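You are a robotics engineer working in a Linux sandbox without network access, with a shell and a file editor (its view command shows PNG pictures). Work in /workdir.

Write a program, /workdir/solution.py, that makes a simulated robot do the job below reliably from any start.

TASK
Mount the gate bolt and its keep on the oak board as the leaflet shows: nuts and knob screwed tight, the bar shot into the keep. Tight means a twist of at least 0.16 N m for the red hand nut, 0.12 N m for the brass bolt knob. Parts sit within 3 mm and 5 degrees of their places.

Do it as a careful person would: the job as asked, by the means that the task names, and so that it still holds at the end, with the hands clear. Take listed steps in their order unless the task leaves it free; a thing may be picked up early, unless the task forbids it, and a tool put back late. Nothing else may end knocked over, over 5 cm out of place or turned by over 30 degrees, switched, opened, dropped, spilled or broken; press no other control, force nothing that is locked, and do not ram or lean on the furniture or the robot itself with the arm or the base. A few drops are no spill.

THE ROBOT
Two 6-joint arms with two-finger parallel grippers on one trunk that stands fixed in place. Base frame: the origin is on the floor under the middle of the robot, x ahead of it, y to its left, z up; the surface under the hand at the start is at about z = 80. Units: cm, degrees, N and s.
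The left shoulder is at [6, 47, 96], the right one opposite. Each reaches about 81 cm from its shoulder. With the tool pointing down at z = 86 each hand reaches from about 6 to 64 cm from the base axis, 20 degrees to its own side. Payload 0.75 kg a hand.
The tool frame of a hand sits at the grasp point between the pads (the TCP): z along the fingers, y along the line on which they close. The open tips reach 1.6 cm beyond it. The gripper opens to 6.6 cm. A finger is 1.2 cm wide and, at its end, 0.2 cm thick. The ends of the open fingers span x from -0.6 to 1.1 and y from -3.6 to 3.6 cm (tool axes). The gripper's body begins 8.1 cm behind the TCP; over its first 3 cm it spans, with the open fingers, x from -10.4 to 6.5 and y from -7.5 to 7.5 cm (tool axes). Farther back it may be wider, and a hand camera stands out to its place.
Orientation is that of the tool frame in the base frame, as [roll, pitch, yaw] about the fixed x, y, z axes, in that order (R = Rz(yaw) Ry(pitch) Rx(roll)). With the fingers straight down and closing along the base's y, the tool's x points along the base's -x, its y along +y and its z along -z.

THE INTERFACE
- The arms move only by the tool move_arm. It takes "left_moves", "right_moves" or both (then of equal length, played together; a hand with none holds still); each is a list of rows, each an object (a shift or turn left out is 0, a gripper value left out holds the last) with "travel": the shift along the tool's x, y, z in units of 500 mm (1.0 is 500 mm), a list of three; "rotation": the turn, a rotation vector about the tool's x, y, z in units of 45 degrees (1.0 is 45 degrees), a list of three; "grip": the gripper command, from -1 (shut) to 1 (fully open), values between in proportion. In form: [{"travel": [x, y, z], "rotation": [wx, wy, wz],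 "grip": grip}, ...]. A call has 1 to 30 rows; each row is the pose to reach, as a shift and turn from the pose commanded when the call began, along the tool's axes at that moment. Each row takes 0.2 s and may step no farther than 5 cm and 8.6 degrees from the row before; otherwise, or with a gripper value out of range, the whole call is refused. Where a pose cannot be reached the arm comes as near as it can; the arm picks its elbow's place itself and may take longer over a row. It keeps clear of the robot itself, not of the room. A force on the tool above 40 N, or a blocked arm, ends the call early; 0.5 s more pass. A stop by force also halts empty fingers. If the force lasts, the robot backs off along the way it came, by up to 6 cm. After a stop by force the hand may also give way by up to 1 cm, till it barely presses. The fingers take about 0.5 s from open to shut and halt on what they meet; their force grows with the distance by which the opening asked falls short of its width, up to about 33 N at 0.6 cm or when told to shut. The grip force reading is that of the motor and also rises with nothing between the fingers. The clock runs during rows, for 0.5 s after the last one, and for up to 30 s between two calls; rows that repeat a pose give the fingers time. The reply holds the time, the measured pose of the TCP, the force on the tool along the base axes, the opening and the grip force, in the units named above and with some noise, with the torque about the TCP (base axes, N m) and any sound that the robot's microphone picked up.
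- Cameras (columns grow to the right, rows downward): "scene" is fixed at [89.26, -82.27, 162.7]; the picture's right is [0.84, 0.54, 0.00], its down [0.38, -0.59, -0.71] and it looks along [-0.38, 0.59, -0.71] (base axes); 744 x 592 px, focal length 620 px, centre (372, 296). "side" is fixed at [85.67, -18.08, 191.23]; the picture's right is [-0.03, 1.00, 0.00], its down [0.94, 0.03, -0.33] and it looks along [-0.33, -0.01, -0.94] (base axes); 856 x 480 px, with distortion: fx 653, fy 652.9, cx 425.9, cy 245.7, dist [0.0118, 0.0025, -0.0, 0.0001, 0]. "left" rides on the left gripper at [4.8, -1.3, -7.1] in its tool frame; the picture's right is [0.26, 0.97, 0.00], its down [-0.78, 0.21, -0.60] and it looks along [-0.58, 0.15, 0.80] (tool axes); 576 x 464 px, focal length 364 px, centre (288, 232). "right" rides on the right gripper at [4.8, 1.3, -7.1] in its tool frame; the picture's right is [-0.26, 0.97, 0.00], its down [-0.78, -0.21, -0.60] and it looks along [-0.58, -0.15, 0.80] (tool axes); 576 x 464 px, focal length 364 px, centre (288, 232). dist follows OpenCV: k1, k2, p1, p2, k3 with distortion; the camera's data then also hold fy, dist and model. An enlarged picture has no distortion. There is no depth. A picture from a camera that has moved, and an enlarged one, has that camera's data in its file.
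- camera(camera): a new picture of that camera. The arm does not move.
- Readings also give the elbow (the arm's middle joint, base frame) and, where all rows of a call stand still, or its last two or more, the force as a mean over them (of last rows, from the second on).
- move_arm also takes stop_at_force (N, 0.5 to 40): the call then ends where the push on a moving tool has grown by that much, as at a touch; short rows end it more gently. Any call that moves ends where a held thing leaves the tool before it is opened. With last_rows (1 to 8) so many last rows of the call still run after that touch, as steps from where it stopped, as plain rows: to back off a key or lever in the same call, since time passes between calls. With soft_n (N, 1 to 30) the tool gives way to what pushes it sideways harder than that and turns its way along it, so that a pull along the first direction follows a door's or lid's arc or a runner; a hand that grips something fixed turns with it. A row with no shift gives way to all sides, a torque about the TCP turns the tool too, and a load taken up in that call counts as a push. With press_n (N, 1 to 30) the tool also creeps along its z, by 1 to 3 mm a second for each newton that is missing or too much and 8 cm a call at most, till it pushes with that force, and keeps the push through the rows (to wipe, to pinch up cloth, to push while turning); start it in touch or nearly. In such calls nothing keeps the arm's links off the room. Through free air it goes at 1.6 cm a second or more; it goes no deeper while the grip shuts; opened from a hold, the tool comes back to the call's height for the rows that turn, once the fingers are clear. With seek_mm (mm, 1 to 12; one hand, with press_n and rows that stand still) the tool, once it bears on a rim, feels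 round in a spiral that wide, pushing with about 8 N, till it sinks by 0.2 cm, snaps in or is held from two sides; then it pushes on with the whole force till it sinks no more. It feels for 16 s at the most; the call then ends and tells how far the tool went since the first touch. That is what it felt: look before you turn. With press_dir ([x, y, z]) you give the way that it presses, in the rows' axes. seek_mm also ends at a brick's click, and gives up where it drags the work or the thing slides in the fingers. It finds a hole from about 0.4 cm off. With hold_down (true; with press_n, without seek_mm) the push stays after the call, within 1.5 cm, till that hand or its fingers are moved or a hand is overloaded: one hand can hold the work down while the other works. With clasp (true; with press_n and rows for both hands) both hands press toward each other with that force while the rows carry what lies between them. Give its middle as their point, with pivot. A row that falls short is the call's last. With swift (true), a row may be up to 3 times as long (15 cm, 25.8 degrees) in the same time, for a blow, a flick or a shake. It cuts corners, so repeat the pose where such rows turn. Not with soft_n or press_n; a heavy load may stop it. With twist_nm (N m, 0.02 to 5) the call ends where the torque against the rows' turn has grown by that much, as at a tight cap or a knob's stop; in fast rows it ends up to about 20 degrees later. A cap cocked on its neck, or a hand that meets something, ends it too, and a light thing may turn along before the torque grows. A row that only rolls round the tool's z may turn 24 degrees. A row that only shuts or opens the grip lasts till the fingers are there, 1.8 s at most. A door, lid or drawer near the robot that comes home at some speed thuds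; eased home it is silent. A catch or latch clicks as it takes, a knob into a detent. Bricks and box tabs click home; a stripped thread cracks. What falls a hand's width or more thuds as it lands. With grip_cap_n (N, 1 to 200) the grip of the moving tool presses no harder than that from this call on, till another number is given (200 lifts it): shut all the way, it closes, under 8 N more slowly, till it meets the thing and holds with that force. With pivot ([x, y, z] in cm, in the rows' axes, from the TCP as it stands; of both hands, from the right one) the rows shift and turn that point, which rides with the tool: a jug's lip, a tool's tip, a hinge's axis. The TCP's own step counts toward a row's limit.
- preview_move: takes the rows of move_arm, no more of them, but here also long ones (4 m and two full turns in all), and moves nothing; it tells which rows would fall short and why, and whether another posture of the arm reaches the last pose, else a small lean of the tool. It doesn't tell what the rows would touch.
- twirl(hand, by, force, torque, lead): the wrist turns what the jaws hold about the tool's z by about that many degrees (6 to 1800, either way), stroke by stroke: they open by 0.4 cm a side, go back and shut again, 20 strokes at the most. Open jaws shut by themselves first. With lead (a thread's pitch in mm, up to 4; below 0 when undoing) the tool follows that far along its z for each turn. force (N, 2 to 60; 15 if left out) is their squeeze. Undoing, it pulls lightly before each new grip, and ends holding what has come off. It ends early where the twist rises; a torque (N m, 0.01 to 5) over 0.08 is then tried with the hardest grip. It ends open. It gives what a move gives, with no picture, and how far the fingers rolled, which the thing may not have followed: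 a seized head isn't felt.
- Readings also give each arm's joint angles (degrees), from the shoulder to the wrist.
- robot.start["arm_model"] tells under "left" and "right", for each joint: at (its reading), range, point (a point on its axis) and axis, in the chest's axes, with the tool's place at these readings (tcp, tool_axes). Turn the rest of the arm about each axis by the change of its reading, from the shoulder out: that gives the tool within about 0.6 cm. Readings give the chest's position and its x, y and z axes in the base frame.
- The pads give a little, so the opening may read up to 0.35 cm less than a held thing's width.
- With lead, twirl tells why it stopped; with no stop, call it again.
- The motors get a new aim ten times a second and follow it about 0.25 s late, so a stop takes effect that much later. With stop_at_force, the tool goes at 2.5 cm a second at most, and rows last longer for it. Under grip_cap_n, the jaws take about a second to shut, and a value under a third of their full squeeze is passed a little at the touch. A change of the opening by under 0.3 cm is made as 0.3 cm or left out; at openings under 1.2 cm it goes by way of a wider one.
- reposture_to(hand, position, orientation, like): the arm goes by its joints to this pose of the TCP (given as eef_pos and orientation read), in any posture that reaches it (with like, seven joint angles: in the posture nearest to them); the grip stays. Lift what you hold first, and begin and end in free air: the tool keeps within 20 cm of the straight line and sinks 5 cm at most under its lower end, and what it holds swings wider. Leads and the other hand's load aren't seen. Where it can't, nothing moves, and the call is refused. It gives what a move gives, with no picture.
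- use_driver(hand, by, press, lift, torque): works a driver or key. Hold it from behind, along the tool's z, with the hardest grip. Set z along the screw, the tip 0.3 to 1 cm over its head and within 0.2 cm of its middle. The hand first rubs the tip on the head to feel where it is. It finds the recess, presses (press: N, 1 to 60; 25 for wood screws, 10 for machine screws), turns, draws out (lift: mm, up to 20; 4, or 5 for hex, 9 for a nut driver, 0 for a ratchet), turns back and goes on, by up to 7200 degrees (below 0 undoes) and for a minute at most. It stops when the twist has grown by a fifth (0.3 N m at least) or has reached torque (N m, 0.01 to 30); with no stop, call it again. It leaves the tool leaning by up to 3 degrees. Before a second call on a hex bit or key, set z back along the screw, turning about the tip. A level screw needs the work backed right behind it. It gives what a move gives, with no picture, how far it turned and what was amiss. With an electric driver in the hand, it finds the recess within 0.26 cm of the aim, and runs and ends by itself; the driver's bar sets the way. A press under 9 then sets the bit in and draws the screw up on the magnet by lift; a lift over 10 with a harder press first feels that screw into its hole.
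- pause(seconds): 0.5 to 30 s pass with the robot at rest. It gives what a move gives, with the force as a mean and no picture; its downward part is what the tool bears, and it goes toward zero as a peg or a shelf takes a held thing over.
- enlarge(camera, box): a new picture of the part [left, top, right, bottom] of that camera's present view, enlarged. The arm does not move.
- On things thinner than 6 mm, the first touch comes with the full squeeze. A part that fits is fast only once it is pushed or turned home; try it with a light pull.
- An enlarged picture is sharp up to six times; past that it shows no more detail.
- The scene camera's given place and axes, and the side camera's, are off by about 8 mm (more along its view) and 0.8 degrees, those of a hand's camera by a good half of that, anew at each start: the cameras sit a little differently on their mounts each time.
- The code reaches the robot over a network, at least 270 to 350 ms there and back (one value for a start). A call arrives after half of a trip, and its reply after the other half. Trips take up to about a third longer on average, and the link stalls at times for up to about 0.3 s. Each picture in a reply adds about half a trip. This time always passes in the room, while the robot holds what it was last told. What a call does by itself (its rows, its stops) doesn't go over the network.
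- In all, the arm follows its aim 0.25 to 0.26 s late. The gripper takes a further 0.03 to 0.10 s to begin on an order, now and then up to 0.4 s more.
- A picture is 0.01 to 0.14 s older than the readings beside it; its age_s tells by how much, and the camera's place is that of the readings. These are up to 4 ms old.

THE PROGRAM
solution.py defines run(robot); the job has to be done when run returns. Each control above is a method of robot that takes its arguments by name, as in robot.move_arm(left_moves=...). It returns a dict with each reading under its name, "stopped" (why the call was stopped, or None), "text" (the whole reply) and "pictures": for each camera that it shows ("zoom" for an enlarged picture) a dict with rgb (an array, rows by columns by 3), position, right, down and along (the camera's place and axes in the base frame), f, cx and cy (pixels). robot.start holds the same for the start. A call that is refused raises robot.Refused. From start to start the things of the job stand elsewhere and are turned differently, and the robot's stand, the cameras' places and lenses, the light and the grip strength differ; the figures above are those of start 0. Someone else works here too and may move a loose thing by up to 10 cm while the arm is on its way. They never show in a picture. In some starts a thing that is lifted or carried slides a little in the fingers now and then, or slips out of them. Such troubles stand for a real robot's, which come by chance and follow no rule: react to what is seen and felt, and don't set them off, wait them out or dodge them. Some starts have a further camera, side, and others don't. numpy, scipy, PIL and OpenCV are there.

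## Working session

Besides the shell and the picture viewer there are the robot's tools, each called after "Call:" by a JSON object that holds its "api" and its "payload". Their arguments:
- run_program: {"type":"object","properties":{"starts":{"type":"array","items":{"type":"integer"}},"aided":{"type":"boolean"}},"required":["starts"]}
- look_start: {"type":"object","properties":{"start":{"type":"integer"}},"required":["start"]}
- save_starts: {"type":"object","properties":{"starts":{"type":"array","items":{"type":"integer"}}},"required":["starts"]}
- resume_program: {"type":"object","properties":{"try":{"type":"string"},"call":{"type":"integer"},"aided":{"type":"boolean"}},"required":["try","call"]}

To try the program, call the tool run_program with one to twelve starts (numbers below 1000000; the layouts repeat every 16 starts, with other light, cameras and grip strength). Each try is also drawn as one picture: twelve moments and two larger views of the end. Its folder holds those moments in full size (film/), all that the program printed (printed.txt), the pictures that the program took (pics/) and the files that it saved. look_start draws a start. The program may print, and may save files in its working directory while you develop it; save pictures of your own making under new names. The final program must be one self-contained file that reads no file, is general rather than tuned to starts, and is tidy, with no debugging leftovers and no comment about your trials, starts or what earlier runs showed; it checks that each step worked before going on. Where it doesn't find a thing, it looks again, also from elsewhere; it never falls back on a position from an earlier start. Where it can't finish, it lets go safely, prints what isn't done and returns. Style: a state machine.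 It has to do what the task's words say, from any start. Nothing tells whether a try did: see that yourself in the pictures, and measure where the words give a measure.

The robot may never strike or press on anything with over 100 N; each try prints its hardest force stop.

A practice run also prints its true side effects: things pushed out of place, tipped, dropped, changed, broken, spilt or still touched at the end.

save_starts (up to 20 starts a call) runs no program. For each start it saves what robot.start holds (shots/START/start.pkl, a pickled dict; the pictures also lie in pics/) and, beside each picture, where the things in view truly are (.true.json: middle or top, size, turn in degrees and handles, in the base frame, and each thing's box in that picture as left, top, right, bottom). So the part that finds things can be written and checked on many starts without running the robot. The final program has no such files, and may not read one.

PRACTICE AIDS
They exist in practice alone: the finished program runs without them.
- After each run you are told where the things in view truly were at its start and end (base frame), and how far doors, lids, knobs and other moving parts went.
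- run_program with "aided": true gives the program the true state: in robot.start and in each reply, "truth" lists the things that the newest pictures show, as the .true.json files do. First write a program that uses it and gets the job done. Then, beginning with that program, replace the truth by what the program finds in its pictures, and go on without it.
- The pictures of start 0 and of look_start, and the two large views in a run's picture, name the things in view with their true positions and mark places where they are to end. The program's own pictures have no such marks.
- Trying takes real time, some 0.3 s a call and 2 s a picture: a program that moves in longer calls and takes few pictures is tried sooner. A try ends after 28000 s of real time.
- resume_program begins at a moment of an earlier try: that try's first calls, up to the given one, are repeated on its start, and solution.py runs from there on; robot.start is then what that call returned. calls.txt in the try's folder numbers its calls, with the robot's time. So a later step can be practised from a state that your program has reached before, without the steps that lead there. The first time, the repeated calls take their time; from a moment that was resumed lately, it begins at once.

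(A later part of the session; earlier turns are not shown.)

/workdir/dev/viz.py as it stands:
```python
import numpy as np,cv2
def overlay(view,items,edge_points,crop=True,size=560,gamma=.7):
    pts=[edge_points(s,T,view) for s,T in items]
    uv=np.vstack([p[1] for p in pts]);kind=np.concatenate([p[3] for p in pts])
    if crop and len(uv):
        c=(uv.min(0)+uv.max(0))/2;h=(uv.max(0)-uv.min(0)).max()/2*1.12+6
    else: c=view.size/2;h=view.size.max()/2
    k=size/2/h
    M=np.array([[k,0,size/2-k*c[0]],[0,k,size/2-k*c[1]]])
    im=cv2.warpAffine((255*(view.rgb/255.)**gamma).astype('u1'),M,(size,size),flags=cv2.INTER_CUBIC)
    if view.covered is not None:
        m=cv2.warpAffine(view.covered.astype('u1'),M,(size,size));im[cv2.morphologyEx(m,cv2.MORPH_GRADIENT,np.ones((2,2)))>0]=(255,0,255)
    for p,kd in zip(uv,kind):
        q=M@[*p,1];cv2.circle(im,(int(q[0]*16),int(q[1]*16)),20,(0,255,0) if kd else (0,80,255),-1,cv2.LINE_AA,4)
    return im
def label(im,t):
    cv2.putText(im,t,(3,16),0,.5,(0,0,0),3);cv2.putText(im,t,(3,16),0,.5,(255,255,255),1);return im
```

```bash
cd /workdir; cat dev/src/70_hands.py
```

```text
# ---------------------------------------------------------------- handling

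# Where each hand looks from: x, y to its own side, z, yaw to its own side, lean.
OUTLOOKS = [(17, 24, 112, 0, 0), (18, 4, 111, -10, 0), (31, 2, 107, -20, 0), (30, 12, 107, 55, 0), (40, 8, 105, 0, 12),
            (42, 22, 110, 0, 8), (30, 18, 111, 0, 0), (40, 35, 110, 0, 8), (26, 36, 112, 20, 0)]
PARKS = (15, 30, 113), (24, 45, 120)


class Hands:
    """Both arms at work over the bench."""

    def __init__(self, robot, bench):
        self.robot, self.bench, self.arms = robot, bench, [Arm(robot, side) for side in ("right", "left")]
        self.fixed = {name: View(robot.start["pictures"][name]) for name in ("scene", "side")
                      if name in robot.start["pictures"]}
        self.watcher, self.misses = None, []  # the fixed camera that follows the bar, and those that have lost it

    def other(self, arm):
        return self.arms[1 - self.arms.index(arm)]

    def room(self, arm, but=None, clutter=()):
        other = self.other(arm)
        held = Thing(other.held.kind, other.load).boxes if other.held else []
        return Room([*self.bench.boxes(but), *held, *clutter], other.bulk(other.q, other.width))

    def travel(self, arm, T):
        """Swings the arm to a pose, rising on the way as far as it takes to clear all things."""
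        arm.realign()
        room, t = self.room(arm, clutter=self.bench.clutter()), np.linspace(0, 1, 25)[:, None]
        line = arm.q + t * (arm.joints_for(T) - arm.q)
        hump = np.sin(np.pi / 2 * np.minimum(1, 4 * np.minimum(t, 1 - t))) * [0, -1, 0, 0, 1, 0]
        P = arm.held.corners if arm.held else PAD[None]
        load = np.vstack([np.c_[P.mean(0) + k * (P - P.mean(0)), np.zeros(len(P))] for k in (1, 0.6, 0.2)])
        way = t[:, 0] * (np.linalg.norm(T[:3, 3] - arm.T[:3, 3]) + np.ptp(line[:, 5]) / 8)
        routes = []
        for rise in (0, 3, 6, 10, 15, 22):
            route = np.clip(line + rise * hump, arm.chain.low + 0.5, arm.chain.high - 0.5)
            gaps = np.array([room.gaps(np.vstack([arm.bulk(q, arm.width), placed(arm.chain.forward(q), load)])).min()
                             for q in route])
            needed = np.minimum(2.5, np.minimum(gaps[0] + 0.3 * way, gaps[-1] + 0.3 * way[::-1]) - 0.3)
            routes.append(((needed - gaps).max(), route))
            if routes[-1][0] <= 0:
                break
        path = arm.paced(min(routes, key=lambda r: r[0])[1], 2.4 if arm.held else 3.2)
        arm.follow(path + path[-1:])

    def park(self, arm):
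        """Takes the hand out of the way, to where it hides least of the oak board from the scene camera."""
        def hidden(T):
            board = apply(self.bench.oak.T, list(itertools.product(range(-16, 11, 2), (-5, 0, 5), [0])))
            balls, eye = arm.bulk(arm.joints_for(T), arm.WIDEST), self.fixed["scene"].T[:3, 3]
            return sum(apart(np.linspace([*p, 0.5], [*eye, 0.5], 60), balls).min() < 0 for p in board)

        poses = [pointing_down((x, y * arm.sign, z)) for x, y, z in PARKS]
        T = min(poses, key=hidden) if self.bench.oak else poses[0]
        if np.linalg.norm(arm.miss(T)) > 8:
            self.travel(arm, T)

    def look_round(self, variation, calibrate=False):
        """Pictures of the whole bench from both hands; each variation looks from other places."""
        views, k = [], variation % 4
        for arm in self.arms:
            self.park(arm)
        for arm in self.arms:
            if arm.opening < arm.WIDEST:
                arm.jaws(arm.WIDEST)
            for i, (x, y, z, yaw, lean) in enumerate(OUTLOOKS[:9 if arm.sign > 0 or variation else 7]):
                y, z, yaw = y + (0, 3, 1, 5)[k], z - (0, 1, 4, 2)[k], yaw + (0, 20, -20, 40)[k]
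                self.travel(arm, pose(rot(-lean * Y), (x, y * arm.sign, z)) @ pointing_down((0, 0, 0), yaw * arm.sign))
                if calibrate and i >= 2 and arm.mount is arm.given_mount:
                    measure_mount(arm)
                views.append(arm.look())
            self.park(arm)
        for view in views:
            view.arm.mask_fingers(view)
        return views, min(measure_joints(self.arms, views))

    def cover_load(self, arm, view):
        for part in arm.held.boxes if arm.held else []:
            signs = ROD_CORNERS if arm.held.kind in ROUND else BOX_CORNERS
            view.cover(corners([part], view.T @ inv(arm.mount), signs), 0.008 * view.f)
        return view

    def vantage(self, arm, T, points, heights=(3, 5)):
        """A pose near T from which the camera sees these points past the fingers and what they hold."""
        room, lens, options = self.room(arm), arm.lens, []
        across = unit(T[:3, 1] * [1, 1, 0])
        for x, y, z in itertools.product((0, -2.5, 2.5, 5), (0, -4, 4, -7, 7), heights):
            A = shift(x * np.cross(across, -Z) + y * across + z * Z) @ T
            lens.T, lens.width = A @ arm.mount, arm.width
            arm.mask_fingers(lens)
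            hidden = 1 - self.cover_load(arm, lens).shows(points).mean()
            options.append((10 * hidden + 0.3 * np.linalg.norm([x, y, z]), A))
        cost, A = cheapest([cost for cost, _ in options], lambda i: (
            options[i][0] + 0.3 * strain(arm, options[i][1], arm.width, room, 0.0), options[i][1]))
        return A if np.isfinite(cost) else arm.within_reach(shift(0, 0, heights[0]) @ T, 4.0)

    def hover(self, arm, points, yaw=0):
        """Takes the open hand to where it sees these points on the oak board from above, at about that yaw."""
        points, room = apply(self.bench.oak.T, points), self.room(arm)
        poses = {aside: pointing_down((*points.mean(0)[:2], self.bench.oak.T[2, 3] + 6), yaw + aside)
                 for aside in range(-180, 180, 30)}
        T = poses[min(poses, key=lambda aside: strain(arm, poses[aside], arm.WIDEST, room) + abs(aside) / 60)]
        self.park(self.other(arm))
        arm.jaws(arm.WIDEST)
        self.travel(arm, self.vantage(arm, T, points, (3, 6)))

    def glance(self, arm, points):
        """The hand's whole view, and an enlarged one of these points on the oak board."""
        return [self.cover_load(arm, view) for view in (arm.look(), arm.look(apply(self.bench.oak.T, points), 1.5))]

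    def sight_oak(self, arm, points, but=None):
        """Measures the oak board's pose, most exactly near these points on it; returns the pictures.
        Its height and its level are changed only as far as the pictures plainly show them."""
        oak, views = self.bench.oak, self.glance(arm, points)
        sights, frame = [(self.bench.assembly(but), view) for view in views], shift(np.mean(points, 0))
        level = pose(swing(oak.T[:3, 2], Z) @ oak.T[:3, :3], apply(oak.T, frame[:3, 3])) @ inv(frame)
        firm, loose = (1, 1, 0.01, 0.06, 0.06, 3), (1, 1, 0.3, 0.6, 0.6, 3)
        fits = [fit(sights, oak.T, sigma, spans, level, frame)
                for sigma in (firm, loose) for spans in (CLOSE_SPANS, (1.2, 0.8) + CLOSE_SPANS)]
        T, share = surest(fits[:2] + [(T, share - 0.04) for T, share in fits[2:]])
        if share < 0.5:
            starts = [oak.T @ frame @ shift(x, y, 0) @ turn(yaw * Z) @ inv(frame)
                      for x, y in ((0, 0), (1.2, 0), (-1.2, 0), (0, 1.2), (0, -1.2)) for yaw in (0, -9, 9)]
            T, share = surest([(T, share)] + [fit(sights, start, loose, (1.2, 0.8) + CLOSE_SPANS, frame=frame)
                                              for start in starts])
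        if share < 0.4:
            raise Setback("the oak board is not where it was")
        oak.T = T
        return views

    def sight_marks(self, views, marks, but=None):
        """Shifts the oak board's pose a little, until it is where the pictures show it: as a whole, and then
        what lies close to these marks."""
        oak, sigma, frame = self.bench.oak, (0.12, 0.12, 0.01, 0.01, 0.01, 0.8), shift(np.mean(marks, 0))
        for near in (None, marks):
            sights = [(self.bench.assembly(but, near), view) for view in views]
            T, share = fit(sights, oak.T, sigma, CLOSE_SPANS[1:] + (0.07,), frame=frame)
            if share > 0.4:
                oak.T = T

    def sight_held(self, arm):
        """Measures how the part sits in the fingers."""
        held = arm.held
        if abs(arm.width - arm.grip.width + 0.12) > 0.33:
            raise Setback(f"the {arm.side} hand has no proper hold on the {held.kind.name}")
        view = arm.look(apply(arm.T, held.corners))
        view.T, frame = arm.mount, inv(held.T) @ shift(PAD)
        sigma, last = (0.4, 0.08, 0.3, 4 if arm.grip.width > 5 else 1.5, 6, 1.5), held.T
        if held.kind is BAR:  # its shiny faces show too little of their depth and their roll
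            sigma, last = (0.3, 0.015, 0.03, 0.05, 0.7, 0.3), gripped(BAR, held.T)
        if held.kind in ROUND:
            sigma, last = (0.4, 0.08, 0.3, 0.6, 6, 0.6), gripped(held.kind, held.T)

        def from_slip(x=0, z=0, tilt=0):
            start = shift(PAD + [x, 0, z]) @ turn(tilt * Y) @ shift(-PAD) @ last
            T, share = fit_close(held.kind, [view], start, sigma, CLOSE_SPANS, frame)
            if held.kind is KNOB:  # seen end on, its bare outline would fit too easily
                share = 0.5 + (share - 0.5) * min(1, edge_points(KNOB.shape, T, view)[4].sum() / 80)
            return T, share - 0.01 * bool(tilt) - 0.06 * bool(x or z)

        end_on = held.kind is KNOB and arm.grip.use == MOUNT
        T, share = surest(from_slip(tilt=tilt) for tilt in (range(-24, 25, 6) if end_on else [0]))
        if share < max(0.6, held.kind.sure):
            slips = itertools.product([0] if held.kind is BAR else (-0.6, 0, 0.6), (0, 0.5), (-28, -14, 0, 14, 28))
            T, share = surest([(T, share), *itertools.starmap(from_slip, slips)])
        if share < (0.6 if held.kind is BAR else 0.7) * held.kind.sure:
            raise Setback(f"the {held.kind.name} is not seen in the {arm.side} hand")
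        held.T = T
        return view

    def overview(self, arm, camera, shifts):
        """A picture from a fixed camera, and the oak board's pose in it, sought at these shifts from the known."""
        oak, fixed = self.bench.oak, self.fixed[camera]
        half = fixed.size / 8
        middle = np.clip(fixed.project(apply(oak.T, -5 * X)), half, fixed.size - half)
        box = [int(round(v)) for v in np.r_[middle - half, middle + half]]
        view = View(self.robot.enlarge(camera=camera, box=box)["pictures"]["zoom"])
        view.T = fixed.T
        arm.mask_fingers(view, own=False)
        for *middle, radius in np.vstack([either.bulk(either.q, either.width) for either in self.arms]):
            view.cover(middle + radius * ROD_CORNERS[:, :2] @ view.T[:3, :2].T)
        shape, sigma = self.bench.assembly("bar"), (1, 1, 0.01, 0.01, 0.01, 2)
        T, share = surest(fit([(shape, view)], oak.T @ shift(*xy, 0), sigma, (1.2, 0.8) + CLOSE_SPANS[:4])
                          for xy in shifts)
        if share < 0.35 or edge_points(shape, T, view)[4].sum() < 80:
            self.misses.append(camera)
            raise Setback(f"the {camera} camera does not show the oak board")
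        return view, flat(T, oak.T)

    def choose_watcher(self, arm):
        """Finds a fixed camera that shows the oak board, and sets its pose so that it sees the board where the arm
        knows it to be. Without one the bar goes in by the arm's readings, and is looked at afterwards."""
        self.watcher = None
        for camera in sorted(self.fixed, key=self.misses.count):
            if not self.watcher and self.misses.count(camera) < 3:
                with contextlib.suppress(Setback):
                    _, T = self.overview(arm, camera, itertools.product((0, -1.7, 1.7), repeat=2))
                    self.fixed[camera].T, self.watcher = self.bench.oak.T @ inv(T) @ self.fixed[camera].T, camera

    def watch_bar(self, arm):
        """Sets the oak board's pose by the bar in the hand, as the fixed camera shows the two.
        The bar's ends are mostly hidden, so along its length the arm's readings count."""
        if not self.watcher:
            return
        oak, sigma = self.bench.oak, (0.01, 0.3, 0.01, 0.01, 0.01, 0.5)
        view, seen = self.overview(arm, self.watcher, ((0, 0), (1.2, 0)))
        oak.T = seen
        T, share = surest(self.bench.fit_part("bar", BAR, arm.load @ shift(aside * Y), [view], sigma, CLOSE_SPANS[1:])
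                          for aside in (0, -0.4, 0.4))
        if share > 0.45:
            D = inv(arm.load) @ flat(T, arm.load)
            oak.T = flat(arm.load @ inv(pose(D[:3, :3], D[1, 3] * Y)) @ inv(arm.load) @ seen, seen)
        if (inv(oak.T) @ arm.load)[0, 3] > GATES[0] + 0.9:  # the guide holds the two in line
            oak.T = oak.T @ shift(0, -apply(inv(arm.load) @ oak.T, [REAR_GUIDE + 1, 0, BAR_Z])[1], 0)
        self.fixed[self.watcher].T = oak.T @ inv(seen) @ view.T

    def close_in(self, arm, T, grip, force=200):
        """Brings the open fingers the last short way to the pose T and shuts them."""
        near = T @ shift(0, 0, -0.8)
        if np.linalg.norm(arm.miss(T, PAD)[:3]) > 1.2:
            arm.slide_to(near, 0.8)
            arm.settle(near, PAD, T[:3, 2], 0.08, 0.4)
        arm.slide_to(T, 0.4, learn=False)
        if np.linalg.norm(arm.miss(T, PAD)[:3]) > 0.12:
            arm.trim(T, PAD, T[:3, 2], 0.05)
        if np.linalg.norm(arm.miss(T, PAD)[:3]) > 0.4:
            arm.settle(T, PAD, T[:3, 2], 0.2)
        arm.jaws(0, force)
        if abs(arm.width - grip.width + 0.12) > 0.33:
            raise Setback(f"the {arm.side} hand closed to {arm.width:.1f} cm, not on {grip.width:.1f} cm")

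    def grasp(self, arm, thing, pick, view, lying):
        """Takes a part of which a first picture has been taken from behind the grip."""
        kind = thing.kind
        arm.slide_to(thing.T @ pick.T @ shift(0, 0, -2.5))
        views, sigma = [view, arm.look(thing.corners)], 0.5 * np.array((kind if lying else as_offered(kind)).sigma)
        T, share = fit_close(kind, views, thing.T, sigma, CLOSE_SPANS)
        if share < kind.sure:  # it may have shifted between the two pictures
            latest, its_share = fit_close(kind, views[1:], thing.T, sigma, CLOSE_SPANS)
            T, share = (latest, its_share) if its_share > share + 0.1 else (T, share)
        if share < 0.75 * kind.sure:
            raise Setback(f"the {kind.name} is not where it was")
        thing.T = self.bench.rested(kind, alike(kind, T, thing.T), view) if lying else alike(kind, T, thing.T)
        target = thing.T @ pick.T
        self.close_in(arm, target, pick.grip)
        arm.held, arm.grip = Thing(kind, gripped(kind, inv(arm.T) @ thing.T)), pick.grip

    def let_go(self, arm, gap=1.4, back=4.0):
        arm.held = None
        arm.jaws(arm.width + gap)
        self.back_off(arm, back)

    def back_off(self, arm, back):
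        """Draws the hand back along the fingers, as far as the arm reaches."""
        for share in (1, 0.6, 0.3):
            T = arm.T @ shift(0, 0, -back * share)
            if arm.chain.solve(T, 1.0) is not None:
                return arm.slide_to(T)

    def set_down(self, arm, spot):
        """Puts the held part down loose, feeling for the ground."""
        self.travel(arm, arm.within_reach(shift(0, 0, 3) @ spot @ inv(arm.held.T)))
        with contextlib.suppress(Setback):
            self.sight_held(arm)
        T = arm.within_reach(spot @ inv(arm.held.T))
        arm.slide_to(shift(0, 0, 0.6) @ T)
        for depth in (0.25, 0.55, 0.9):
            arm.slide_to(shift(0, 0, -depth) @ T, 0.3, learn=False)
            if arm.miss(shift(0, 0, -depth) @ T, PAD)[2] < -0.2:
                break
        self.bench.loose.append(Thing(arm.held.kind, levelled(arm.held.kind, arm.load)))
        self.let_go(arm)

    def lower(self, arm, goal, entry, depth):
        """Lowers the held part over its goal till it is that deep past the entry; returns how far past the entry
        it is then seen. If it bears on the rim, it feels round in a spiral."""
        def at(height, aside=0j):
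            return shift(aside.real, aside.imag, height) @ goal @ inv(arm.held.T)

        def sunk():
            self.sight_held(arm)
            return entry + goal[2, 3] - arm.load[2, 3]

        arm.slide_to(at(entry + 0.35), 0.8)
        arm.settle(at(entry + 0.25), arm.held.T[:3, 3], within=0.04, slack=0.12)
        arm.slide_to(at(entry - depth), 0.2, learn=False)
        arm.follow([arm.joints_for(at(entry - depth))] * 3, False, press=2.0)
        past = sunk()
        if past > 0.4 * depth or past < -0.4 or angle(arm.load[:3, 2], Z) > (8 if arm.held.kind in ROUND else 12):
            return past
        turns = np.linspace(0, 3, 27)
        spiral = min(0.28, 1.5 * depth) * np.minimum(turns / 2.5, (3 - turns) / 0.5) * np.exp(2j * np.pi * turns)
        heights = entry - past - np.interp(turns, (0, 2.5, 3), (0.05, 0.1, depth))
        arm.follow([arm.joints_for(at(*step)) for step in zip(heights, spiral)], False, press=1.5)
        return sunk()

    def sight_move(self, arm, marks, move, but=None):
        """How much of a move that the hand has just made the oak board has gone along with."""
        oak, frame = self.bench.oak.T, shift(np.mean(marks, 0))
        sights = [(self.bench.assembly(but), view) for view in self.glance(arm, marks)]
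        sigma = np.r_[0.05 + 0.2 * np.abs(move @ oak[:3, :3]), 0.3, 0.3, 0.5]
        T, _ = surest([fit(sights, shift(part * move) @ oak, sigma, CLOSE_SPANS[2:], frame=frame)
                       for part in (0, 0.35, 0.7)])
        return ((T - oak) @ frame)[:3, 3]

    def is_fast(self, arm, marks):
        """Tries the held part with a light pull. The oak board may come up with it, so the pictures have to tell."""
        self.sight_marks(self.glance(arm, marks), marks)
        rest = arm.T
        arm.slide_to(shift(0, 0, 0.9) @ rest, 0.25, learn=False)
        rise = (arm.T - rest)[:3, 3]
        fast = (rise - self.sight_move(arm, marks, rise))[2] < 0.35
        if fast:
            arm.slide_to(rest, 0.3, learn=False)
        return fast

    def is_down(self, arm, goal):
        """Presses the held part lightly onto its goal; true if it is seen to get there."""
        arm.slide_to(shift(0, 0, -0.15) @ goal @ inv(arm.held.T), 0.3, learn=False)
        self.sight_held(arm)
        return arm.load[2, 3] - goal[2, 3] < 0.6

    def wind(self, arm, T, degrees, press):
        """Turns a gripped part, now at T, clockwise by that much, pressing on it; true if it met its seat."""
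        G, angles = inv(T) @ arm.T, np.linspace(2, degrees, int(degrees / 8) + 2)
        for leg in np.array_split(angles, len(angles) // 31 + 1):
            path = [arm.joints_for(T @ shift(0, 0, -0.05 - PITCH * a / 360) @ turn(-a * Z) @ G) for a in leg]
            if arm.follow(path, False, press, twist_nm=0.07) or arm.twist > 0.13:
                return True
        return False
```

```bash
cd /workdir; cat dev/src/50_find.py; cat dev/homes.py; cat dev/dev.py
```

```text
# ---------------------------------------------------------------- finding things

def box(lo, hi, T=np.eye(4)):
    """A box as the pose of its middle and its half sizes."""
    return T @ shift(np.add(lo, hi) / 2), np.subtract(hi, lo) / 2


def rod(radius, lo, hi):
    return box((-radius, -radius, lo), (radius, radius, hi))


BOX_CORNERS = np.array(list(itertools.product((-1, 1), repeat=3)))
ROD_CORNERS = np.array([rot(yaw * Z) @ [1.03, 0, z] for yaw in range(0, 360, 30) for z in (-1, 1)])


def corners(boxes, T=np.eye(4), signs=BOX_CORNERS):
    return np.vstack([apply(T @ middle, signs * half) for middle, half in boxes])


def fitting_boxes(half, guides):
    return [box((-half, -2.9, 0), (half, 2.9, SHEET))] + [
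        box((x - 1, -GUIDE_OUT, 0), (x + 1, GUIDE_OUT, GUIDE_TOP)) for x in guides]


@dataclass(eq=False)
class Kind:
    """What a thing looks like, and how it is searched for."""
    name: str
    shape: Shape
    boxes: list
    colour: str
    rests: list  # the poses in which it may lie on a level, the usual one first
    height: float  # at which its outline is seen from above
    yaws: range
    scale: float  # of the search, in points a cm
    sigma: tuple
    sure: float  # the share of its edges that has to be found
    weight: float = 0.0
    detailed: Shape = None  # its shape once it is known which way up it is

    def __post_init__(self):
        self.detailed = self.detailed or self.shape


ABOUT = [np.eye(4), turn(180 * Z)]
ON_GUIDES = shift(0, 0, GUIDE_TOP + 0.3) @ turn(180 * X)
OAK = Kind("oak board", oak_board(), [box((-10.5, -5, -OAK_TOP), (10.5, 5, 0))], "pale",
           [shift(0, 0, OAK_TOP) @ T for T in ABOUT], OAK_TOP, range(0, 180, 4), 3, (1, 1, 0.3, 0.3, 0.3, 3), 0.5)
TRAY = Kind("parts board", parts_board(),
            [box((-16.5, -8.5, -0.9), (16.5, 8.5, 0))] + [box(*stand) for stand in TRAY_STANDS], "pale",
            [shift(0, 0, 0.9) @ T for T in ABOUT], 0.9, range(0, 180, 3), 2, (1, 1, 0.01, 0.01, 0.01, 3), 0.45)
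LEAFLET = Kind("leaflet", leaflet(),
               [box((-21, 0, 0), (21, 0.4, LEAFLET_PANEL), pose(LEAFLET_SLOPE, (0, -9.65, 0))),
                box((-21, -9.65, 0), (21, 9.65, 0.3))], "bright",
               [np.eye(4)], 0.2, range(-120, -59, 4), 1.5, (3, 3, 0.1, 0.2, 0.2, 4), 0.55)
PLATE = Kind("bolt plate", fitting(6.5, (-5, 5), ((-1, 2), (1, -2))), fitting_boxes(6.5, (-5, 5)), "black",
             [shift(0, 0, 1.1), shift(0, 0, 0.2), ON_GUIDES], 1.5, range(0, 180, 6), 4, (1, 1, 1, 9, 9, 4), 0.62, 2.1)
KEEP = Kind("keep", fitting(1.5, (0,), ((0, 2), (0, -2))), fitting_boxes(1.5, (0,)), "black",
            [shift(0, 0, 0.9), shift(0, 0, 0.1), ON_GUIDES], 1.3, range(0, 180, 10), 5, (1, 1, 1, 12, 12, 6), 0.62, 0.6)
KEEP_ON_EDGE = replace(KEEP, rests=[shift(-0.6, 0, z) @ turn(106 * Y) for z in (1.55, 2.45)], height=2.0,
                       yaws=range(0, 360, 10), sigma=(1, 1, 1, 6, 5, 5))
BAR = Kind("bar", steel_bar(False), [box((-8.5, -0.65, -0.65), (8.5, 0.65, 0.65))], "bright",
           [shift(0, 0, 0.8), shift(0, 0, 1.9)], 1.8, range(0, 180, 3), 5, (1, 1, 1, 0.1, 6, 3), 0.62, 2.2,
           steel_bar(True))
BAR_LEANING = replace(BAR, rests=[shift(0, 0, 2.8) @ turn(tilt * Y) for tilt in (-12, 12)], height=3.4)
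NUT = Kind("nut", hand_nut(), [rod(0.65, 0, 1.8), rod(1.19, 1.8, 2.8)], "red",
           [shift(0, 0, 0.4), shift(0, 0, 3.2) @ turn(180 * X)]
           + [turn(yaw * Z) @ shift(-1.7, 0, 1.0) @ turn(73 * Y) for yaw in range(0, 360, 45)],
           2.4, range(1), 5, (1, 1, 1, 5, 0.2, 0.01), 0.6)
KNOB = Kind("knob", knob(), [rod(0.3, 0, 0.7), rod(0.55, 0.7, 3.2), rod(1.25, 3.2, 4.7)], "brass",
            [shift(-3, 0, 1.3) @ turn(90 * Y), shift(-3, 0, 0.7) @ turn(76 * Y)], 1.3, range(0, 360, 10), 6,
            (0.6, 1, 1, 6, 2, 0.01), 0.37, 0.7)
KNOB_ON_HEAD = replace(KNOB, boxes=KNOB.boxes[:2], rests=[shift(0, 0, 4.8) @ turn(180 * X)], height=4.1,
                       yaws=range(1), sigma=(1, 1, 0.4, 2, 2, 0.01))


@dataclass(eq=False)
class Thing:
    kind: Kind
    T: np.ndarray

    @property
    def corners(self):
        return corners(self.kind.boxes, self.T)

    @property
    def middle(self):
        return (self.corners.min(0) + self.corners.max(0)) / 2

    @property
    def boxes(self):
        return [(self.T @ middle, half) for middle, half in self.kind.boxes]


CLOSE_SPANS = 0.5, 0.35, 0.25, 0.16, 0.1


def edge_field(image):
    """Edges as vectors of twice their angle, so that it doesn't count which side is the brighter one."""
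    g = cv2.Sobel(image, -1, 1, 0) + 1j * cv2.Sobel(image, -1, 0, 1)
    return (g * g).reshape(*image.shape[:2], -1).sum(2)


def colour_map(view, colour):
    """How well each pixel of a picture matches a named colour; light is judged against the wood in it."""
    if not view.colours:
        R, G, B = np.moveaxis(cv2.GaussianBlur(view.rgb.astype("f4"), (0, 0), 0.7), 2, 0)
        warm, red = (R - B) / (R + B + 20), ramp((R - G) / (R + G + 20), 0.22, 0.32) * ramp(B / (G + 1), 0.6, 0.8)
        light, grey = G / np.median(np.r_[G[warm > 0.25], 150]), ramp(np.abs(warm), 0.2, 0.1)
        golden = cv2.erode(ramp(warm, 0.12, 0.22) * ramp(G / (R + 1), 0.55, 0.65), np.ones((3, 3)))
        glinting = ramp(np.sqrt(np.abs(edge_field(np.log(G + 40)))), 0.2, 0.9)
        maps = dict(black=grey * ramp(light, 1.1, 0.7), bright=grey * ramp(light, 0.55, 0.8), red=red,
                    pale=ramp(warm, 0.12, 0.18) * ramp(warm, 0.4, 0.32), brass=golden * glinting,
                    table=ramp(warm, 0.2, 0.3) * (1 - red))
        view.colours = {name: (255 * value).astype("u1") for name, value in maps.items()}
    return view.colours[colour]


def plan_view(views, colour, grid):
    """The colour and the edges of all pictures on one level grid; steep, near pictures count most."""
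    total, shade, edges = np.full(grid.shape[:2], 1e-3), 0, 0
    for view in views:
        uv = np.clip(view.project(grid), -5, 5000).astype("f4")
        height = view.T[2, 3] - grid[0, 0, 2]
        weight = (height / np.linalg.norm(grid - view.T[:3, 3], axis=2)) ** 8 * (30 / height) ** 2
        weight *= cv2.erode(view.shows(grid).astype("u1"), np.ones((3, 3)))
        field = edge_field(np.log(view.sample(uv) + 60))
        total, edges = total + weight, edges + weight * field / (np.abs(field) + 0.6)
        shade = shade + weight * cv2.remap(colour_map(view, colour), uv, None, cv2.INTER_LINEAR) / 255
    return (shade / total).astype("f4"), edges / total


def footprint(boxes, T, scale, margin=1.5):
    """The boxes at that pose as seen from above: a square mask round the origin."""
    half = int((np.linalg.norm(corners(boxes, T)[:, :2], axis=1).max() + margin) * scale)
    mask = np.zeros((2 * half + 1,) * 2, "u1")
    for part in boxes:
        outline = corners([part], T)[:, :2] * scale + half
        cv2.fillConvexPoly(mask, cv2.convexHull((16 * outline).astype("i4")), 255, cv2.LINE_AA, 4)
    return cv2.erode(mask, np.ones((2, 2))).astype("f4") / 255


def under(boxes, grid, margin):
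    """Which points of a level grid lie under or over these boxes."""
    mask = np.zeros(grid.shape[:2], "u1")
    scale = 1 / (grid[0, 1, 0] - grid[0, 0, 0])
    for middle, half in boxes:
        outline = (corners([(middle, half + margin)])[:, :2] - grid[0, 0, :2]) * scale
        cv2.fillConvexPoly(mask, cv2.convexHull((16 * outline).astype("i4")), 1, shift=4)
    return mask > 0


def likely_places(kind, views, region, level, count, taken=()):
    """Where a thing's outline best matches the view from above: poses on that level, with their scores."""
    grid = level_grid(*region, level + kind.height, kind.scale)
    shade, edges = plan_view(views, kind.colour, grid)
    scores = []
    for yaw in kind.yaws:
        body = footprint(kind.boxes, turn(yaw * Z) @ kind.rests[0], kind.scale)
        rim = cv2.dilate(body, np.ones((2 * int(max(2, kind.scale)) + 1,) * 2)) - body
        outline = edge_field(cv2.GaussianBlur(body, (0, 0), 0.6))
        outline /= np.abs(outline).sum()
        layers = (shade, body / body.sum() - 0.7 * rim / rim.sum()), (edges.real, outline.real), (
            edges.imag, outline.imag)
        scores.append(sum(cv2.filter2D(image.astype("f4"), -1, pattern, borderType=cv2.BORDER_CONSTANT)
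                          for image, pattern in layers))
    score, best = np.max(scores, 0), np.argmax(scores, 0)
    score[under(taken, grid, 0.1)] = -1
    places = []
    for _ in range(count):
        at = np.unravel_index(score.argmax(), score.shape)
        if score[at] > 0.3:
            places.append((pose(rot(kind.yaws[best[at]] * Z), (*grid[at][:2], level)), score[at]))
        offsets = (grid - grid[at]) @ rot(kind.yaws[best[at]] * Z)
        score[np.linalg.norm(offsets / [4 if kind.shape is BAR.shape else 2, 2, 1], axis=2) < 1] = -1
    return places


def examine(kind, T, views, shape=None):
    """Fits a thing to the pictures that show it best; its share is judged in each of them by itself."""
    P = corners(kind.boxes, T)
    worth = [view.shows(P).mean() ** 2 * view.f / np.linalg.norm(P.mean(0) - view.T[:3, 3]) ** 2 for view in views]
    sights = [(shape or kind.shape, views[i]) for i in np.argsort(worth)[::-1][:4] if worth[i] > 0.2 * max(worth)]
    T, _ = fit(sights, T, kind.sigma, np.array([1.0, 0.7, 0.5, 0.35, 0.25]) * kind.sigma[1])
    shares = [fit([sight], T, np.minimum(kind.sigma, [0.2] * 3 + [1] * 3), (0.3, 0.2))[1] for sight in sights]
    return T, np.mean(shares or [0])


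def identify(kind, poses, views):
    """The best fit from these starting poses; the first of them has the benefit of the doubt."""
    tries = [examine(kind, T, views) for T in poses]
    return tries[np.argmax([share - 0.03 * bool(i) for i, (_, share) in enumerate(tries)])]


def fit_close(kind, views, T, sigma, spans, frame=np.eye(4)):
    """Fits a part to close pictures. These may show only one end of the bar, so it is fitted from several starts
    along its length, with and without its hole, and the fit that accounts for the most edges counts."""
    def from_start(shape, x):
        A, share = fit([(shape, view) for view in views], T @ shift(x, 0, 0), sigma, spans, frame=frame)
        return (A, share), (share - 0.45) * sum(edge_points(shape, A, view)[4].sum() for view in views) - abs(x)

    starts = itertools.product((BAR.shape, BAR.detailed), 0.8 * np.arange(-3, 4)) if kind is BAR else [(kind.shape, 0)]
    return surest(itertools.starmap(from_start, starts))[0]


def recognise(kind, poses, view):
    """Finds a part in one close picture, at one of these poses or a little beside the first."""
    near = fit([(kind.shape, view)], poses[0], kind.sigma, CLOSE_SPANS[2:4])
    T, share = surest([identify(kind, poses, [view]), near])
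    if share < kind.sure:
        beside = [shift(way * axis) @ poses[0] for axis in view.T[:3, :2].T for way in (-1.2, 1.2)]
        other, its_share = identify(kind, beside, [view])
        T, share = (other, its_share) if its_share > share + 0.08 else (T, share)
    return fit_close(BAR, [view], T, BAR.sigma, CLOSE_SPANS[:4]) if kind is BAR else (T, share)


def search(kind, views, region, level, taken=(), count=3):
    """Poses in which a thing may lie in a region, each with a measure of how well the pictures bear it out."""
    found = []
    for place, score in likely_places(kind, views, region, level, count, taken):
        T, share = identify(kind, [place @ rest for rest in kind.rests], views)
        if share > kind.sure:
            found.append((T, score + share))
    return found


UNSEEN = 0.15


def hole_depth(bar, views):
    """How much darker than all round it the darkest spot on the bar's z face is; UNSEEN if no picture shows it."""
    face = np.stack([*np.meshgrid(np.linspace(-3, 3, 61), np.linspace(-0.7, 0.7, 15)), np.full((15, 61), 0.65)], -1)
    middle, ring = apply(bar, face[7, 20:41]), [np.round(5 * rot(a * Z)[0, :2]).astype(int) for a in range(0, 360, 45)]
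    dips, weights = [UNSEEN], [1.0]
    for view in views:
        to_eye = view.T[:3, 3] - middle[10]
        size = unit(to_eye) @ bar[:3, 2] * view.f / np.linalg.norm(to_eye)
        if size > 3 and view.shows(middle).all():
            P = apply(fit([(BAR.shape, view)], bar, (0.01, 0.3, 0.3, 0.1, 1, 1), (0.4, 0.25))[0], face)
            light = cv2.blur(view.sample(view.project(P))[..., 1], (2, 2)) + 10
            rim = np.min([np.roll(light, step, (0, 1)) for step in ring], 0)
            dips.append(((1 - light / rim) * view.shows(P))[5:10, 5:-5].max())
            weights.append(min(size, 12) ** 2 / 9)
    return np.average(dips, weights=weights)


def hole_up(bar, views):
    """The bar's pose, rolled so that its z comes out of the face with the hole."""
    return max((bar @ turn(90 * quarter * X) for quarter in range(4)), key=lambda T: hole_depth(T, views))


class Bench:
    """What is known about the things on the table."""

    def __init__(self):
        self.oak = self.tray = self.leaflet = None
        self.loose, self.mounted = [], {}  # mounted: name -> Thing with its pose on the oak board
        self.home = None  # the oak board's first pose
        self.refuted = []  # parts as they seemed to lie where a close look then showed none
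        self.grid = level_grid((14, -50), (70, 54), TABLE, 2)
        self.table, self.front = np.zeros(self.grid.shape[:2], bool), 14.0

    def on_oak(self, name):
        return Thing(self.mounted[name].kind, self.oak.T @ self.mounted[name].T)

    def misplacement(self):
        """How badly the oak board stands: away from its first pose, and close up to other things."""
        away = difference(self.oak.T, self.home)
        others = [part for thing in (self.tray, self.leaflet, *self.loose) if thing for part in thing.boxes]
        close = under(self.oak.boxes, self.grid, 0.5) & under(others, self.grid, 0)
        return np.linalg.norm(away[:2]) + abs(away[5]) / 7 + min(2.0, 0.1 * close.sum())

    def things(self, but=None):
        """All things but one, which may also be given by its name on the oak board."""
        free = [thing for thing in (self.oak, self.tray, self.leaflet, *self.loose) if thing and thing is not but]
        return free + [self.on_oak(name) for name in self.mounted if name != but]

    def boxes(self, but=None):
        return [part for thing in self.things(but) for part in thing.boxes]

    def ground(self, but=None):
        """For each point of the grid, how high over the table a part would rest; where none may, far higher."""
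        height = np.where(self.table | under([] if but is None else but.boxes, self.grid, 1.5), 0, 9).astype("f4")
        if self.tray:
            height[under(self.tray.boxes[:1], self.grid, 1.0)] = 0
            height[under(self.tray.boxes[:1], self.grid, 0.0)] = 0.9
            height[under(self.tray.boxes[1:], self.grid, 0.1)] = 1.75
        for thing in self.things(but):
            if thing is not self.tray:
                height[under(thing.boxes, self.grid, 1.3)] = 9
        height[self.grid[..., 0] < self.front + 2] = 9
< truncated lines 294-317 >
...elf.mounted[name]
        T, share = surest(self.fit_part(name, part.kind, self.oak.T @ part.T, views, sigma, rounds)
                          for rounds in (spans, spans[-2:]))
        if part.kind is KNOB and share < 0.55:  # it may have slid along with the bar
            starts = (self.oak.T @ shift(x, 0, 0) @ part.T for x in np.linspace(-2, 2, 9))
            slid = surest(self.fit_part(name, KNOB, start, views, sigma, spans) for start in starts)
            T, share = slid if slid[1] > max(0.5, share) else (T, share)
        if share > 0.8 * part.kind.sure:
            part.T = inv(self.oak.T) @ T
        return share

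    def survey(self, views, wanted):
        """Finds the boards, the leaflet and the loose parts of the wanted kinds; returns what it missed."""
        wood = plan_view(views, "table", self.grid)[0] > 0.6
        self.front = self.grid[0, np.argmax(wood[40:-40].mean(0) > 0.5), 0]
        self.table = cv2.morphologyEx(wood.astype("u1"), cv2.MORPH_CLOSE, np.ones((2, 2))) > 0
        region = (self.front - 3, -50), (70, 54)
        T = self.find_oak(views, region)
        if T is None:
            return [OAK]
        self.oak, self.home = Thing(OAK, T), T if self.home is None else self.home
        T, _ = surest(search(TRAY, views, region, TABLE))
        self.tray = self.tray if T is None else Thing(TRAY, T)
        T, _ = surest(search(LEAFLET, views, ((self.front - 1, -90), (75, 90)), TABLE, count=4))
        self.leaflet = self.leaflet if T is None else Thing(LEAFLET, T)
        earlier, self.loose, missed = self.loose, [], []
        for kind in wanted:
            thing = self.find(kind, views, region, [thing.T for thing in earlier if thing.kind is kind is not NUT])
            if thing:
                self.loose.append(thing)
            else:
                missed.append(kind)
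        return missed

    def find_oak(self, views, region):
        """The oak board's pose: by its own outline, by the plate on it, or where it was last seen."""
        poses = [place @ rest for place, _ in likely_places(OAK, views, region, TABLE, 3) for rest in OAK.rests]
        if PLATE.name in self.mounted:
            poses += [place @ spin @ shift(-PLATE_X, 0, 0) for spin in ABOUT
                      for place, _ in likely_places(PLATE, views, region, TABLE + OAK_TOP, 1)]
        finds = [examine(OAK, T, views, self.assembly()) for T in poses]
        if self.oak:
            T, share = examine(OAK, self.oak.T, views, self.assembly())
            finds.append((T, share + 0.12 * (np.linalg.norm(difference(T, self.oak.T)[:2]) < 1)))
        T, share = surest(finds)
        return T if share > OAK.sure else None

    def find(self, kind, views, region, last_seen):
        """A loose part that is not yet known: on the table, on the oak board, or where it was last seen."""
        known = [thing for thing in self.things() if thing.kind not in (OAK, TRAY, LEAFLET)]
        taken = [part for thing in known if thing.kind.colour == kind.colour for part in thing.boxes]
        beside, near = self.oak.boxes + (self.leaflet.boxes if self.leaflet else []), self.oak.corners[:, :2]
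        searches = [(kind, region, TABLE, taken + beside),
                    (kind, (near.min(0) - 4, near.max(0) + 4), TABLE + OAK_TOP, taken)]
        searches += [(KEEP_ON_EDGE, *where) for _, *where in searches if kind is KEEP]
        searches += [(KNOB_ON_HEAD, region, TABLE, beside)] * (kind is KNOB)
        searches += [(BAR_LEANING, (near.min(0) - 11, near.max(0) + 11), TABLE, beside)] * (kind is BAR)
        found = []
        for looks, *where in searches:
            for T, merit in search(looks, views, *where, {NUT: 2, BAR: 8}.get(kind, 4)):
                errors = [np.linalg.norm(T[:2, 3] - thing.T[:2, 3]) for thing in self.refuted if thing.kind is kind]
                found.append((T, merit - 0.15 * np.sum(np.less(errors, 2))))
            if surest(found)[1] > (1.05 if kind is KNOB else 0):
                break
        if not found:
            found = [(T, share) for T, share in (examine(kind, T, views) for T in last_seen) if share > 0.9 * kind.sure]
        T, _ = surest(found)
        return None if T is None else Thing(kind, hole_up(T, views) if kind is BAR else levelled(kind, T))

    def rested(self, kind, T, view):
        """A loose part's pose. Pictures tell little of how far away the shiny knob is, so it is moved along the
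        line of sight until its head lies on the table or on the parts board."""
        if kind is KNOB:
            head, lowest = apply(T, 3.9 * Z), corners([rod(1.2, 3.5, 4.5)], T, ROD_CORNERS)[:, 2].min()
            low, high = (max([TABLE] + [middle[2, 3] + half[2] for middle, half in self.tray.boxes
                                        if (np.abs(apply(inv(middle), head)) < half + margin)[:2].all()])
                         for margin in (-0.7, 0.7)) if self.tray else (TABLE, TABLE + 2)
            rise, sight = np.clip(lowest, low - 0.2, high + 0.5) - lowest, head - view.T[:3, 3]
            T = shift(sight * rise / sight[2]) @ T if abs(rise) < 1.2 else T
        return levelled(kind, T)
import sys;sys.path.insert(0,'/workdir/dev')
from raw import *
def jobs():
    out={}
    for run in sorted(glob.glob('/workdir/runs/0[34]*_*'),reverse=True):
        s=int(run.split('start')[1])
        if s%16 in out or not os.path.exists(run+'/snap'):continue
        ns=sorted(int(f.split('/')[-1].split('.')[0]) for f in glob.glob(run+'/snap/*'))
        if not ns or ns[0]>60:continue
        try:j=unsnap(f'{run}/snap/{ns[0]}.pkl.gz',None)
        except Exception as e:continue
        if j.bench.oak:j.bench.__dict__.setdefault('refuted',[]);out[s%16]=(run.split('/')[-1],j)
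    return dict(sorted(out.items()))
def costs(j):
    B=j.bench;r=j.hands.arms[0];out=[]
    for k in (2,3,4,6):
        st=STEPS[k];B.mounted={s.name:Thing(s.kind,s.place) for s in STEPS[:k]}
        P=j.planner(st);g=GRIPS[st.kind][0]
        out.append(min(((P.mounting(a,g.T,g.opening)[0],np.subtract(*P.arc(a,SCREWING[st.kind])),a.side[0]) for a in j.hands.arms)))
    B.mounted={}
    return out
if __name__=='__main__':
  for L,(run,j) in jobs().items():
    B=j.bench;was=B.oak.T;B.loose=[]
    print(L,run,was[:2,3],'leaflet',B.leaflet.T[:2,3],'tray',B.tray.T[:2,3],'front',B.front)
    for d in ((0,0),(0,1.5),(0,2.5),(-1.5,0),(-2.5,0),(-1.8,1.8)):
        B.oak.T=shift(*d,0)@was;t=time.time()
        print('   ',d,' '.join(f'{c:5.1f}/{a:3d}{s}' for c,a,s in costs(j)),f'{time.time()-t:.1f}s')
"""development wrapper: trace, overlays, snapshots"""
import sys,os,pickle,time,traceback,io
sys.path.insert(0,'/workdir/dev')
import cv2;cv2.setNumThreads(1)
import sol,numpy as np
from sol import *
from viz import overlay,label
np.set_printoptions(precision=2,suppress=True,linewidth=200)
class G:n=0;clock=0;job=None;truth=None;fits=[];f=None;ov=0
def log(*a):G.f.write(f'[{G.n} {G.clock:.0f}s] '+' '.join(str(x) for x in a)+'\n');G.f.flush()
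class Rob:
    def __init__(s,robot):s.robot=robot;s.start=robot.start;s.Refused=robot.Refused;s.calls=open('moves.txt','w')
    def __getattr__(s,name):
        def call(**kw):
            try:r=getattr(s.robot,name)(**kw)
            except s.Refused as e:log('REFUSED',e);raise
            G.n+=1;G.clock=r.get('clock',G.clock)
            if r.get('truth'):G.truth=r['truth']
            if r.get('stopped'):log('STOP',r['stopped'])
            if name=='move_arm':
                sd='left' if 'left_moves' in kw else 'right';t=r['text']
                s.calls.write(f"{G.n} {G.clock} {sd[0]} rows{len(kw[sd+'_moves'])} p{r[sd+'_eef_pos']} F{r[sd+'_ft_force']} M{r[sd+'_moment']} w{r[sd+'_grip_width']} f{r[sd+'_finger_force']}\n");s.calls.flush()
                for l in t.split('\n'):
                    if any(w in l.lower() for w in('sound','heard','thud','crack','click','short','itself')):log('TEXT',l[:200])
            return r
        return call
REG={}
for k in (OAK,TRAY,LEAFLET,PLATE,KEEP,BAR,NUT,KNOB):REG['k'+k.name]=k
for s in STEPS:REG['s'+s.name]=s
def snap(job):
    ids={id(v):k for k,v in REG.items()}
    class P(pickle.Pickler):
        def persistent_id(s,o):
            if isinstance(o,Rob):return 'robot'
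            if isinstance(o,np.ndarray) and o.ndim==3 and o.dtype=='u1':return 'rgb'
            return ids.get(id(o))
    for a in job.hands.arms:a.reply={k:v for k,v in a.reply.items() if k not in('pictures','truth')}
    import gzip
    with gzip.open(f'snap/{G.n}.pkl.gz','wb',1) as f:P(f).dump(job)
def unsnap(path,robot):
    import gzip
    class U(pickle.Unpickler):
        def persistent_load(s,k):return robot if k=='robot' else None if k=='rgb' else REG[k]
    job=U(gzip.open(path,'rb')).load()
    job.__dict__.setdefault('doubted',None)
    if 'hauls' not in job.__dict__:
        job.hauls=job.jams=0;h=job.hands;h.fixed={'scene':h.__dict__.get('scene')};h.watcher=None;h.misses=[]
        if job.bench.oak:job.bench.home=pose(job.bench.oak.T[:3,:3],job.bench.home)
        job.state=State.PLAN
    return job
FIT=sol.fit
def fit_(sights,T,*a,**k):
    r=FIT(sights,T,*a,**k)
    if G.fits is not None:G.fits.append((sights,r,T))
    return r
sol.fit=fit_
def show(name,best=False):
    if not G.fits:return ''
    sights,(T,share),T0=max(G.fits,key=lambda f:f[1][1]) if best else G.fits[-1]
    try:
        im=np.hstack([overlay(v,[(s,T)],edge_points,crop=False,size=480) for s,v in sights[-2:]])
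        cv2.imwrite(f'ov/{G.n:04d}_{name}.jpg',label(im,f'{G.n} {name} {share:.2f}')[...,::-1],[1,82])
    except Exception as e:log('ov fail',e)
    d=inv(T0)@T
    return f'share {share:.2f} d{d[:3,3]} {rotvec(d[:3,:3])}'
def wrap(owner,name,after,fits=False):
    f=getattr(owner,name)
    def g(*a,**k):
        if fits:G.fits=[]
        r='FAIL'
        try:r=f(*a,**k);return r
        finally:
            try:log(name,after(a,k,r))
            except Exception as e:log(name,'log fail',repr(e))
            if fits:G.fits=None
    setattr(owner,name,g)
def brief(T):return f'{T[:3,3]} z{T[:3,2]} yaw{angle_about(Z,X,T[:3,0]):.1f}'
SO=Hands.sight_oak
def sight_oak_(h,arm,points,but=None,*a,**k):
    T0=h.bench.oak.T;v=SO(h,arm,points,but,*a,**k)
    if G.job.state not in(State.SCREW,) or G.job.strokes<1:
        os.makedirs('dump',exist_ok=True)
        pickle.dump(dict(T0=T0,T=h.bench.oak.T,points=points,but=but,state=G.job.state.name,step=G.job.step.name,mounted={n:(t.kind.name,t.T) for n,t in h.bench.mounted.items()},
            views=[(cv2.imencode('.jpg',x.rgb,[1,96])[1],x.T,x.f,x.c,np.packbits(x.covered)) for x in v]),open(f'dump/{G.n}.pkl','wb'))
    return v
Hands.sight_oak=sight_oak_
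wrap(Hands,'choose_watcher',lambda a,k,r:show('scene',True)+f' {a[0].watcher} {sorted(round(float(f[1][1]),2) for f in G.fits)}',True)
def watch_log(a,k,r):
    F=G.fits;G.fits=F[:2];s=show('sceneoak',True);G.fits=F[2:];return s+' | '+show('scenebar',True)+f' {[round(float(f[1][1]),2) for f in G.fits]} rel '+brief(inv(a[0].bench.oak.T)@a[1].load)
wrap(Hands,'watch_bar',watch_log,True)
wrap(Job,'better_berth',lambda a,k,r:r and f'{r.arm.side} cost {r.cost:.1f} from {brief(a[0].bench.oak.T)} to {brief(r.spot)}')
wrap(Job,'is_in_place',lambda a,k,r:f'{r}')
wrap(Hands,'is_fast',lambda a,k,r:f'{r}')
wrap(Hands,'sight_move',lambda a,k,r:f'{r} of {a[3]} shares {[round(float(f[1][1]),2) for f in G.fits]}'+show('move',True)[:0],True)
wrap(Hands,'is_down',lambda a,k,r:f'{r} {difference(a[1].load,a[2])}')
wrap(Job,'feed',lambda a,k,r:f'{r} gate {a[2]:.2f} x {a[0].bar_x(a[1]):.2f}')
wrap(Hands,'sight_oak',lambda a,k,r:show('oak',True)+' '+brief(a[0].bench.oak.T),True)
wrap(Hands,'sight_marks',lambda a,k,r:' | '.join(f'{f[1][1]:.2f} {(inv(f[2])@f[1][0]@shift(np.mean(a[2],0)))[:2,3]-np.mean(a[2],0)[:2]} {rotvec((inv(f[2])@f[1][0])[:3,:3])[2]:.2f}' for f in G.fits)+show('marks',True)[:0],True)
wrap(Hands,'sight_held',lambda a,k,r:show('held',True)+f' w{a[1].width} nominal {a[1].held.T[:3,3]}',True)
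wrap(Hands,'grasp',lambda a,k,r:show('grasp')+f' w{a[1].width}',True)
wrap(Bench,'refit',lambda a,k,r:a[1]+' '+show('refit')+' '+brief(a[0].mounted[a[1]].T),True)
wrap(Hands,'close_in',lambda a,k,r:f'miss {a[1].miss(a[2],PAD)} w{a[1].width}')
wrap(Hands,'wind',lambda a,k,r:f'{r} {a[3]:.0f} twist {a[1].twist:.3f} q5 {a[1].q[5]:.0f}')
wrap(Hands,'lower',lambda a,k,r:f'{r if r=="FAIL" else round(r,2)} part-goal {difference(a[1].T@a[1].held.T,a[2])} entry {a[3]}')
wrap(Hands,'travel',lambda a,k,r:f'{a[1].side} to {a[2][:3,3]} lean {angle(a[2][:3,2],-Z):.0f} miss {a[1].miss(a[2])[:3]} q {a[1].q.round()}')
wrap(Arm,'settle',lambda a,k,r:f'{r}' if r=='FAIL' else f'{r:.3f} miss {a[0].miss(a[1],a[2])}')
wrap(Planner,'fetch',lambda a,k,r:r and f'{r.arm.side} {r.grip.use} cost {r.cost:.1f} thing {brief(r.thing.T)} spot {None if r.spot is None else r.spot[:3,3]}')
def bench_log(a,k,r):
    B=a[0];return f'missed {[m.name for m in r]} oak {B.oak and brief(B.oak.T)} '+' '.join(f'\n      {t.kind.name} {brief(t.T)}' for t in B.loose)
wrap(Bench,'survey',bench_log)
wrap(sol,'measure_joints',lambda a,k,r:f'{r} {[x.offsets for x in a[0]]}')
FOL=Arm.follow
def follow_(a,path,learn=True,*x,**k):
    q0=a.q;r=FOL(a,path,learn,*x,**k)
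    with open('lead.txt','a') as f:f.write(' '.join(f'{x:.4f}' for x in np.r_[G.n,a.sign,learn and not r,a.held.kind.weight if a.held else 0,a.aim-a.read,a.heading,path[-1]-q0,path[-1]-a.q,a.chain.slopes(a.q)[2],a.q,len(path)])+'\n')
    return r
Arm.follow=follow_
IDF=sol.identify
def identify_(kind,poses,views):
    if len(views)>1:return IDF(kind,poses,views)
    T,share=IDF(kind,poses,views);G.fits=[([(kind.shape,views[0])],(T,share),poses[0])];log('identify',kind.name,show('first'));G.fits=None;return T,share
sol.identify=identify_
def runner(resume=None,until=None,prepare=None,limit=3000):
    def run(robot):
        G.f=open('trace.txt','w');G.fits=None;os.makedirs('snap',exist_ok=True);os.makedirs('ov',exist_ok=True);R=Rob(robot)
        if resume:G.n=resume[1];job=unsnap(f'/workdir/runs/{resume[0]}/snap/{resume[1]}.pkl.gz',R)
        else:job=Job(R)
        G.job=job;job.bench.__dict__.setdefault('refuted',[]);job.__dict__.setdefault('doubted',None)
        for a in job.hands.arms:
            if resume:a.astray=True
        if prepare:prepare(job,R)
        P=print
        def pr(*a):
            log('PRINT',*a)
            if not str(a[0]).endswith(': done'):P(f'[{G.n}]',*a)
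        sol.print=pr
        try:
            while job.state is not State.DONE and G.clock<limit:
                if until and until(job):break
                log('=====',job.state.name,job.step.name,f'cpu {time.process_time():.0f}')
                if G.n and job.state not in(State.SCREW,):snap(job)
                job.advance()
        except Exception:log(traceback.format_exc());P(traceback.format_exc()[-700:])
        import resource
        P(f'end {G.clock:.0f}s todo {len(job.todo)} cpu {time.process_time():.0f} rss {resource.getrusage(0).ru_maxrss//1024}')
    return run
```

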